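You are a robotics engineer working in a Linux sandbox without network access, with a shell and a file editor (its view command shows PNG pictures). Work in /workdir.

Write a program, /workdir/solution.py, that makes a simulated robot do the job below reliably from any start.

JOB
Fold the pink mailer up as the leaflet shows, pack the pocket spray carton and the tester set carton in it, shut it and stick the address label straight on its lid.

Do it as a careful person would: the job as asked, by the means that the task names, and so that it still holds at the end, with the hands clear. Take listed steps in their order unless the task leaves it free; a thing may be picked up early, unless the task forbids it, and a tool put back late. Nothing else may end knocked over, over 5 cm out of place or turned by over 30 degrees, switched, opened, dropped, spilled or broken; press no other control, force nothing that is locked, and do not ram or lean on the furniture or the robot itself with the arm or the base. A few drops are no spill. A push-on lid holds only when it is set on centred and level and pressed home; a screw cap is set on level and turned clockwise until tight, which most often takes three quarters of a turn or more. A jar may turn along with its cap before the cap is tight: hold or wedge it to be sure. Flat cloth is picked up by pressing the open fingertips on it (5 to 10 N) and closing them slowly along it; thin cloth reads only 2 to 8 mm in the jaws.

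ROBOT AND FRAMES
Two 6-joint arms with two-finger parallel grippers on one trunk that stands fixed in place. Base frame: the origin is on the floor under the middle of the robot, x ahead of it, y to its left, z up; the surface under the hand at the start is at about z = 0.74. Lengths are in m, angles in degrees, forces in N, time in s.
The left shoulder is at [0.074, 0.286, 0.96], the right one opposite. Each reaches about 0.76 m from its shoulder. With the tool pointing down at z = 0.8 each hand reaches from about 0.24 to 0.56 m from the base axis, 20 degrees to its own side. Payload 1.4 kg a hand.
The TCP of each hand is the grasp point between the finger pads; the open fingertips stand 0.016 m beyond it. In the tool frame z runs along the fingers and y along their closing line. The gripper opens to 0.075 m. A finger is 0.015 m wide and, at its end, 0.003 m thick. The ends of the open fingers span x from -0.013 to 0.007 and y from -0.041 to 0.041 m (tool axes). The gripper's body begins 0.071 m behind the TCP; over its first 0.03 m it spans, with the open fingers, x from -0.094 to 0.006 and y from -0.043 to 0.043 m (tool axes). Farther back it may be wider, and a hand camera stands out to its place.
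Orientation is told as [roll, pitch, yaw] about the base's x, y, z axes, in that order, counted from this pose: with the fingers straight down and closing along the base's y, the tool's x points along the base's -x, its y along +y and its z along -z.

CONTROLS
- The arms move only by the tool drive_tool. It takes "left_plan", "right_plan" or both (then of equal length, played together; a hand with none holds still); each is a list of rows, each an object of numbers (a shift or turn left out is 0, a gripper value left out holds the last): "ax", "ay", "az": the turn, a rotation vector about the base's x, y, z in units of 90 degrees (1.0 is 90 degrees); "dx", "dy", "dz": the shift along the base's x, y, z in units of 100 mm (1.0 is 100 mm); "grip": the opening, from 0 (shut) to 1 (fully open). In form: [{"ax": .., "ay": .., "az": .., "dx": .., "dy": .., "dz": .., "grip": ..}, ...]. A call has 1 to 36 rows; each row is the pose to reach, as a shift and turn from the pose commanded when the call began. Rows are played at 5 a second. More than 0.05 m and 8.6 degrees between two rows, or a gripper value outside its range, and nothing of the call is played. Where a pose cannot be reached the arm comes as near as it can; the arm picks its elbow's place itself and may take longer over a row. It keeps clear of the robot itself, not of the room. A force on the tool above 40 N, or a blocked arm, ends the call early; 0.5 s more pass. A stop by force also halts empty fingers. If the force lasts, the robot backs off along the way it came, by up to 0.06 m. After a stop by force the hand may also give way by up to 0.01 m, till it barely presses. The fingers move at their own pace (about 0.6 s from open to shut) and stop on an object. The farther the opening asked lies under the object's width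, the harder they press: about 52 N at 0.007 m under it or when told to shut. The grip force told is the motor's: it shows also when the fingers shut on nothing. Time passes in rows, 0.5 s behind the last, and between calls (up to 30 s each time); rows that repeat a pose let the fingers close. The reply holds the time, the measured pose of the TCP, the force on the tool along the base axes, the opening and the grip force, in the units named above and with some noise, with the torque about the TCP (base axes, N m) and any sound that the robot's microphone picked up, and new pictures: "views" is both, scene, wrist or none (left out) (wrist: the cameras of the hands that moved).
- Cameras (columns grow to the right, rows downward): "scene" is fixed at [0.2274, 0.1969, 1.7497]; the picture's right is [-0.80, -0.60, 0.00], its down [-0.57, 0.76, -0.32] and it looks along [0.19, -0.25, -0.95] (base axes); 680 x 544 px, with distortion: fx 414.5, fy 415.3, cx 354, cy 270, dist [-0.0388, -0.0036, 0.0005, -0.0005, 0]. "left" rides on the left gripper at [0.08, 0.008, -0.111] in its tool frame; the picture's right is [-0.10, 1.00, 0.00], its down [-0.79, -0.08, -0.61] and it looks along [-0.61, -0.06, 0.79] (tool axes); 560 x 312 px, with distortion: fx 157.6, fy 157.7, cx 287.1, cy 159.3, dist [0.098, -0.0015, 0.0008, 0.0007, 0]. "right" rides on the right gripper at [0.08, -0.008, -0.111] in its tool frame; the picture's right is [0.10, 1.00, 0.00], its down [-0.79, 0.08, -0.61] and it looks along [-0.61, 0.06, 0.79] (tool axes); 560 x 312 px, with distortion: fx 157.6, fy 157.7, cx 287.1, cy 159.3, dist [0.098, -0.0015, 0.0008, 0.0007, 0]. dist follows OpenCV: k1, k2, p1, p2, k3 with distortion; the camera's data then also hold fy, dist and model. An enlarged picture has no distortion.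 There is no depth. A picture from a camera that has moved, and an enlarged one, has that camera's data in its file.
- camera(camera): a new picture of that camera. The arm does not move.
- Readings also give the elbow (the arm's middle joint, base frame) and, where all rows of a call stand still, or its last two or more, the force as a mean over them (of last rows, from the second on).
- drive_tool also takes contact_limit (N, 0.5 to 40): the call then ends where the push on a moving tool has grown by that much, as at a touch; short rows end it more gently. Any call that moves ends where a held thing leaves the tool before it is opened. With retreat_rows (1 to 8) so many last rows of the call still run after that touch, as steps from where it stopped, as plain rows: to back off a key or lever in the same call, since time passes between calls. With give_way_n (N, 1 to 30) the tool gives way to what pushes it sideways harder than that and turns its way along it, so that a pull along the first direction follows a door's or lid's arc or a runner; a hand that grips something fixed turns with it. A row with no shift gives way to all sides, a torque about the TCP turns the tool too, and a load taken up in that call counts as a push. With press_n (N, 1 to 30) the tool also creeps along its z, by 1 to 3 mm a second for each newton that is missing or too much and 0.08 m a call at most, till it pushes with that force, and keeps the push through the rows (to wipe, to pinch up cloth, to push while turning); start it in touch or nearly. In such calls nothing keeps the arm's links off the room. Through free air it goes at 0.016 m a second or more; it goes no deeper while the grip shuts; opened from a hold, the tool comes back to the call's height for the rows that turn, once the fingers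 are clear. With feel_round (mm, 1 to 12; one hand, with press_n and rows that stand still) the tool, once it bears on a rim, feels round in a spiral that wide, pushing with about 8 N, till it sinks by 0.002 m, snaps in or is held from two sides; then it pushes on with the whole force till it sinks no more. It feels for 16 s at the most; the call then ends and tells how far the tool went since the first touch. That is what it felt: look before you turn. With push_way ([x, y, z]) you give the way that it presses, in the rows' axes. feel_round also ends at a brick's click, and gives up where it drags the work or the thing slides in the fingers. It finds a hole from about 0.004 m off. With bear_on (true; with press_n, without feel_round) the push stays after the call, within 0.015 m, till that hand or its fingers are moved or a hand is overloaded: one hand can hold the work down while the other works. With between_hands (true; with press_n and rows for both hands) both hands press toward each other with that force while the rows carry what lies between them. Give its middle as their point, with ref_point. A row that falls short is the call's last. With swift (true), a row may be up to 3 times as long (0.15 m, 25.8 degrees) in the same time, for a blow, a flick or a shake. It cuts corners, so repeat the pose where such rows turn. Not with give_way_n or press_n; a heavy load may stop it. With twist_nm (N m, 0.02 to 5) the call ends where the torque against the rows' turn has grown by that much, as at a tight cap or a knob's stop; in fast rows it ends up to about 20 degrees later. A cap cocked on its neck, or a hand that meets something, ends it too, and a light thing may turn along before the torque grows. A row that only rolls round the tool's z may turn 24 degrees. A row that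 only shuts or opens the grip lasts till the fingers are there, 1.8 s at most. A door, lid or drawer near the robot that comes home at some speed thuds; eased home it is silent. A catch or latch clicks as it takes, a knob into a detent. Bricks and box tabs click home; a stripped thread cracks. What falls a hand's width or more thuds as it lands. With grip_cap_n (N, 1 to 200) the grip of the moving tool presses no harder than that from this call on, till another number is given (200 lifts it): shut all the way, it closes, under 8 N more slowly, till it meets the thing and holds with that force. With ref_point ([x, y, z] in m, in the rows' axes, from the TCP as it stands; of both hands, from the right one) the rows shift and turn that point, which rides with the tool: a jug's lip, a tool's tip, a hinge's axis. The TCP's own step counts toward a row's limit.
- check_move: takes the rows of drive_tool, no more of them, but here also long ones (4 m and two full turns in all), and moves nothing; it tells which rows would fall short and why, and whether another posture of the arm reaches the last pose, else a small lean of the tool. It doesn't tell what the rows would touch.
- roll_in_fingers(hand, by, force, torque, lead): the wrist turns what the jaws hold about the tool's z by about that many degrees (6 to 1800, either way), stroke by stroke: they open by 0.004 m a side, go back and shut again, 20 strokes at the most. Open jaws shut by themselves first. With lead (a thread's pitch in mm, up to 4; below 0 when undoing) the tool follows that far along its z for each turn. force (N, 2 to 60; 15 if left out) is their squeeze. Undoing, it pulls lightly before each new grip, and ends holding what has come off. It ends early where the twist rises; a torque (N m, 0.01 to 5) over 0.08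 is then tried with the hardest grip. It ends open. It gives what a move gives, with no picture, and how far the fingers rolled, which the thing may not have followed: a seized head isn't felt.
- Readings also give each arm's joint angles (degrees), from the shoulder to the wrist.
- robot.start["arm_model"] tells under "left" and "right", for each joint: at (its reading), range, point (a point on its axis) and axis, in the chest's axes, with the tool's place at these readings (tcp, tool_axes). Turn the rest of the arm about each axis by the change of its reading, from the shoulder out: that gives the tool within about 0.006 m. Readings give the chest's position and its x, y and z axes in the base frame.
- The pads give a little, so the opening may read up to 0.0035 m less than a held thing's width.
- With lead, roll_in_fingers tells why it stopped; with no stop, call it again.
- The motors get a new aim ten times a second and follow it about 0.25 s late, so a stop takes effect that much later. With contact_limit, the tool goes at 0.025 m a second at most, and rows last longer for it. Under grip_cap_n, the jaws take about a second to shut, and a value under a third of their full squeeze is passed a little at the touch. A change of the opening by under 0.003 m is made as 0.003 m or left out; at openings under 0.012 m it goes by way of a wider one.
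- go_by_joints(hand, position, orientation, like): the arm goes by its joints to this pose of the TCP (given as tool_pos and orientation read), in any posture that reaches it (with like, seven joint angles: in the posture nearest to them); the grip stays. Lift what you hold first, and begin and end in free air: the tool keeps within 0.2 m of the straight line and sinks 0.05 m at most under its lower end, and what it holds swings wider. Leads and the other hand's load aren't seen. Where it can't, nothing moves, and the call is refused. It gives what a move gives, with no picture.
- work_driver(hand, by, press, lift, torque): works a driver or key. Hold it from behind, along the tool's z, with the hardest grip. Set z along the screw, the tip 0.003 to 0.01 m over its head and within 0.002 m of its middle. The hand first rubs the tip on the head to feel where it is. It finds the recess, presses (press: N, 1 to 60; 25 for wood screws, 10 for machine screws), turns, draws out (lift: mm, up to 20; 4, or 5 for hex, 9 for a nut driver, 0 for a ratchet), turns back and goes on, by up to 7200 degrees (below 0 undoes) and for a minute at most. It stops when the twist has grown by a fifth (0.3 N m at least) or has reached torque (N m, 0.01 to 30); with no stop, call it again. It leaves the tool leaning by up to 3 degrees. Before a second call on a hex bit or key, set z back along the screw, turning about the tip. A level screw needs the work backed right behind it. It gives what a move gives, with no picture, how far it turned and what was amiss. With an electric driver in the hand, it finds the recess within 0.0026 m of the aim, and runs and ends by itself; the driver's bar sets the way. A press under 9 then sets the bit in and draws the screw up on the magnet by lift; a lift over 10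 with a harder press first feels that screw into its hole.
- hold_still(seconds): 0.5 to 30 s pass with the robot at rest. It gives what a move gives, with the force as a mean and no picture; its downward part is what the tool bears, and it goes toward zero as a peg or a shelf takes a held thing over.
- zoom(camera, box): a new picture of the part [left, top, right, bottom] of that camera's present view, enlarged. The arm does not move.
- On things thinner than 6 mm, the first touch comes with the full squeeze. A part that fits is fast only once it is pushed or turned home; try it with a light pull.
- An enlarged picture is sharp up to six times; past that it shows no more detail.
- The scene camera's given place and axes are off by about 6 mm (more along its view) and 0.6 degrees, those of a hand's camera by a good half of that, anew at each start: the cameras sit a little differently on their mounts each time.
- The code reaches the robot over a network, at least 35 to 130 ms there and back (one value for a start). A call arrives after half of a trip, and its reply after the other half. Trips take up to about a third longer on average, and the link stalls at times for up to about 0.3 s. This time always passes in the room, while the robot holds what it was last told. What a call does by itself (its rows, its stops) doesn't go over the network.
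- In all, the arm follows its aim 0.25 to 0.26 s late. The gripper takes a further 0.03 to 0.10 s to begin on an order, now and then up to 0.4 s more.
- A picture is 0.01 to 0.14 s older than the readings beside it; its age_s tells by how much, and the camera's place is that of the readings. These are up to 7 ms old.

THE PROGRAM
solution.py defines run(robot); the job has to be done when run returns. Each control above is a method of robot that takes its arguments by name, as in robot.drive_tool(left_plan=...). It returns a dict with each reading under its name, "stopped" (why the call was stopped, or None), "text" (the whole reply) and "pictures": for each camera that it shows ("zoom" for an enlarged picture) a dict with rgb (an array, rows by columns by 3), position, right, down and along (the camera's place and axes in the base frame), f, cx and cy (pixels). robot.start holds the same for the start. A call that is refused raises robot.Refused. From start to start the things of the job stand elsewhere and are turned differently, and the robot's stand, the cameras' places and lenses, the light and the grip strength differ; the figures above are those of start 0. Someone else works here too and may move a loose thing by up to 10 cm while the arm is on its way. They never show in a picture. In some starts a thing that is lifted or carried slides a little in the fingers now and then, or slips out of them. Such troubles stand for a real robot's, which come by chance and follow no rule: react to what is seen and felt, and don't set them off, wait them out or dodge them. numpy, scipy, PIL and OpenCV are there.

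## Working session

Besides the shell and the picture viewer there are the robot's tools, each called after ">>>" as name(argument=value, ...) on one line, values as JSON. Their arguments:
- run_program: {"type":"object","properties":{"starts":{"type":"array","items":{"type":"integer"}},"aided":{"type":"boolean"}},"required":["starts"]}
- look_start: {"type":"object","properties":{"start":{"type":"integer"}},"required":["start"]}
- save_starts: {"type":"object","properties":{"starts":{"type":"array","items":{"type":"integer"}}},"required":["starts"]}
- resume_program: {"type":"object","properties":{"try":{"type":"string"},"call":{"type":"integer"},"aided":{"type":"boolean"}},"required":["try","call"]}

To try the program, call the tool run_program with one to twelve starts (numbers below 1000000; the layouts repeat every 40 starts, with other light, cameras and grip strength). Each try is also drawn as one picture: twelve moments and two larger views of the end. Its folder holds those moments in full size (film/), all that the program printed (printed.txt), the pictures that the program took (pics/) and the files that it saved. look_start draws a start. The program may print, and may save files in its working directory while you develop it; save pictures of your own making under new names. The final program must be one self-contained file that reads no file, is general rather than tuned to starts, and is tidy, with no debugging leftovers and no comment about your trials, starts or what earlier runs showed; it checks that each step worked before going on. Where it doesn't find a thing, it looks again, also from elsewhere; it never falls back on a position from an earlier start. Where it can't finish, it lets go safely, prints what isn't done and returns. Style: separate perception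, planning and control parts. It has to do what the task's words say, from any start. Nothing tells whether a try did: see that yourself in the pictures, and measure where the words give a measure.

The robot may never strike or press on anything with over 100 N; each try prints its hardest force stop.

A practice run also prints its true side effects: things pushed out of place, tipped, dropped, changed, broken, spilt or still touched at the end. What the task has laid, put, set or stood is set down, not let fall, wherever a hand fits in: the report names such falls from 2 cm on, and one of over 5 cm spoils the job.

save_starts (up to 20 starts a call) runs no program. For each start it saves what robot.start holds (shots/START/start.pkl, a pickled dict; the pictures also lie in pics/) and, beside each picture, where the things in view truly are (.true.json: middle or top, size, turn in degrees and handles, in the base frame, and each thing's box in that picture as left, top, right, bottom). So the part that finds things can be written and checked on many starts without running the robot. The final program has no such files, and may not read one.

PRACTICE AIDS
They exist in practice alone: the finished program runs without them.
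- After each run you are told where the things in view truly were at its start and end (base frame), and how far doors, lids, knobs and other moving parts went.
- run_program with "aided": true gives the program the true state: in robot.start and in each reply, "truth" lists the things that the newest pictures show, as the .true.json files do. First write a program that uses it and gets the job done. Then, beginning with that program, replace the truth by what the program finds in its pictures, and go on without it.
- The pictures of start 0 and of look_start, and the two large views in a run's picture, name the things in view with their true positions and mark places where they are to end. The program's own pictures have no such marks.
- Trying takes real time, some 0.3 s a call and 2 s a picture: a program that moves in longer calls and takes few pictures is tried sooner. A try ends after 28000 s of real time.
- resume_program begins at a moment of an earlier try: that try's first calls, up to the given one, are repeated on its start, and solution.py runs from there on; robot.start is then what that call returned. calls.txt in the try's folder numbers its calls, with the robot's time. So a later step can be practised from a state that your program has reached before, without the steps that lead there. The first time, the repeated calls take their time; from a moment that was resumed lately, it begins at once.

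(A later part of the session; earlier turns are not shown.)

View /tmp/m307.png

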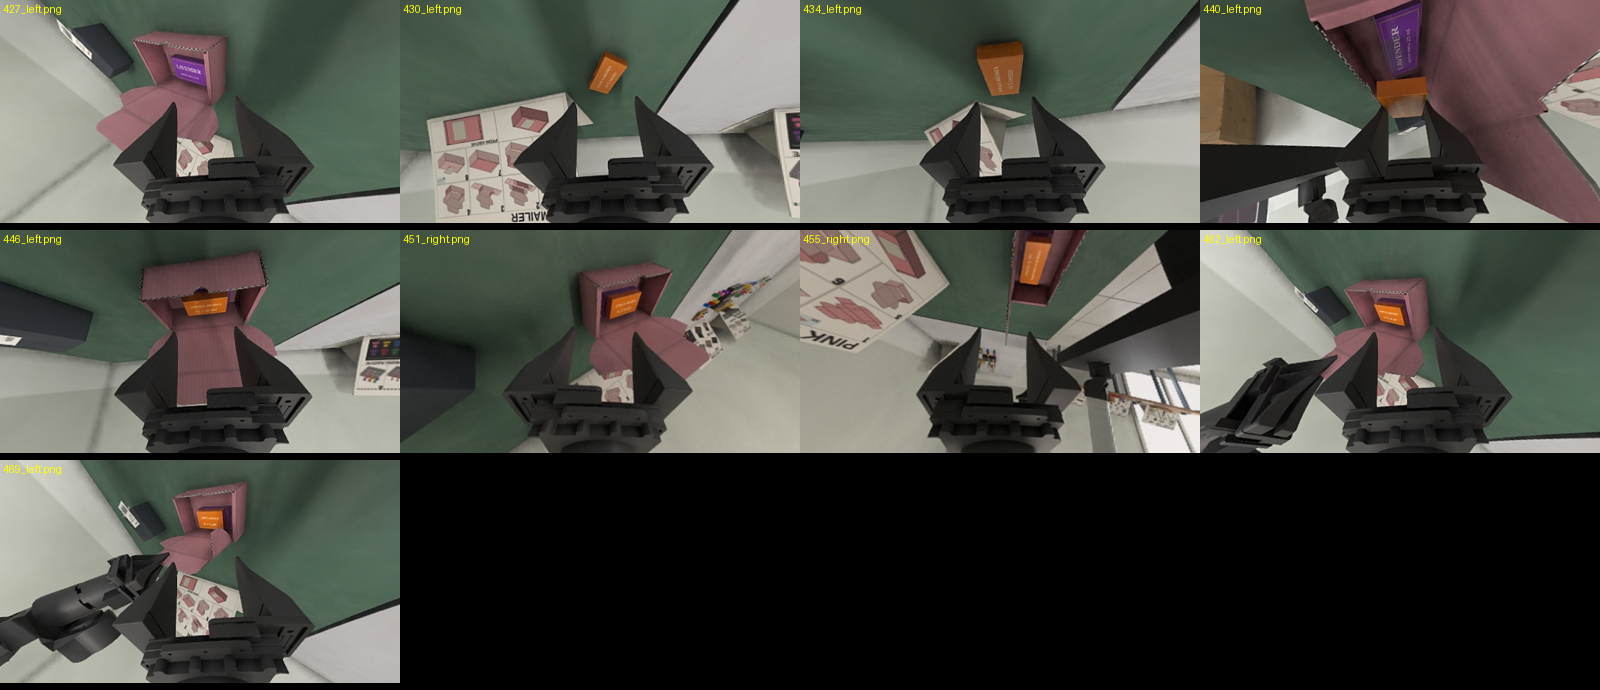

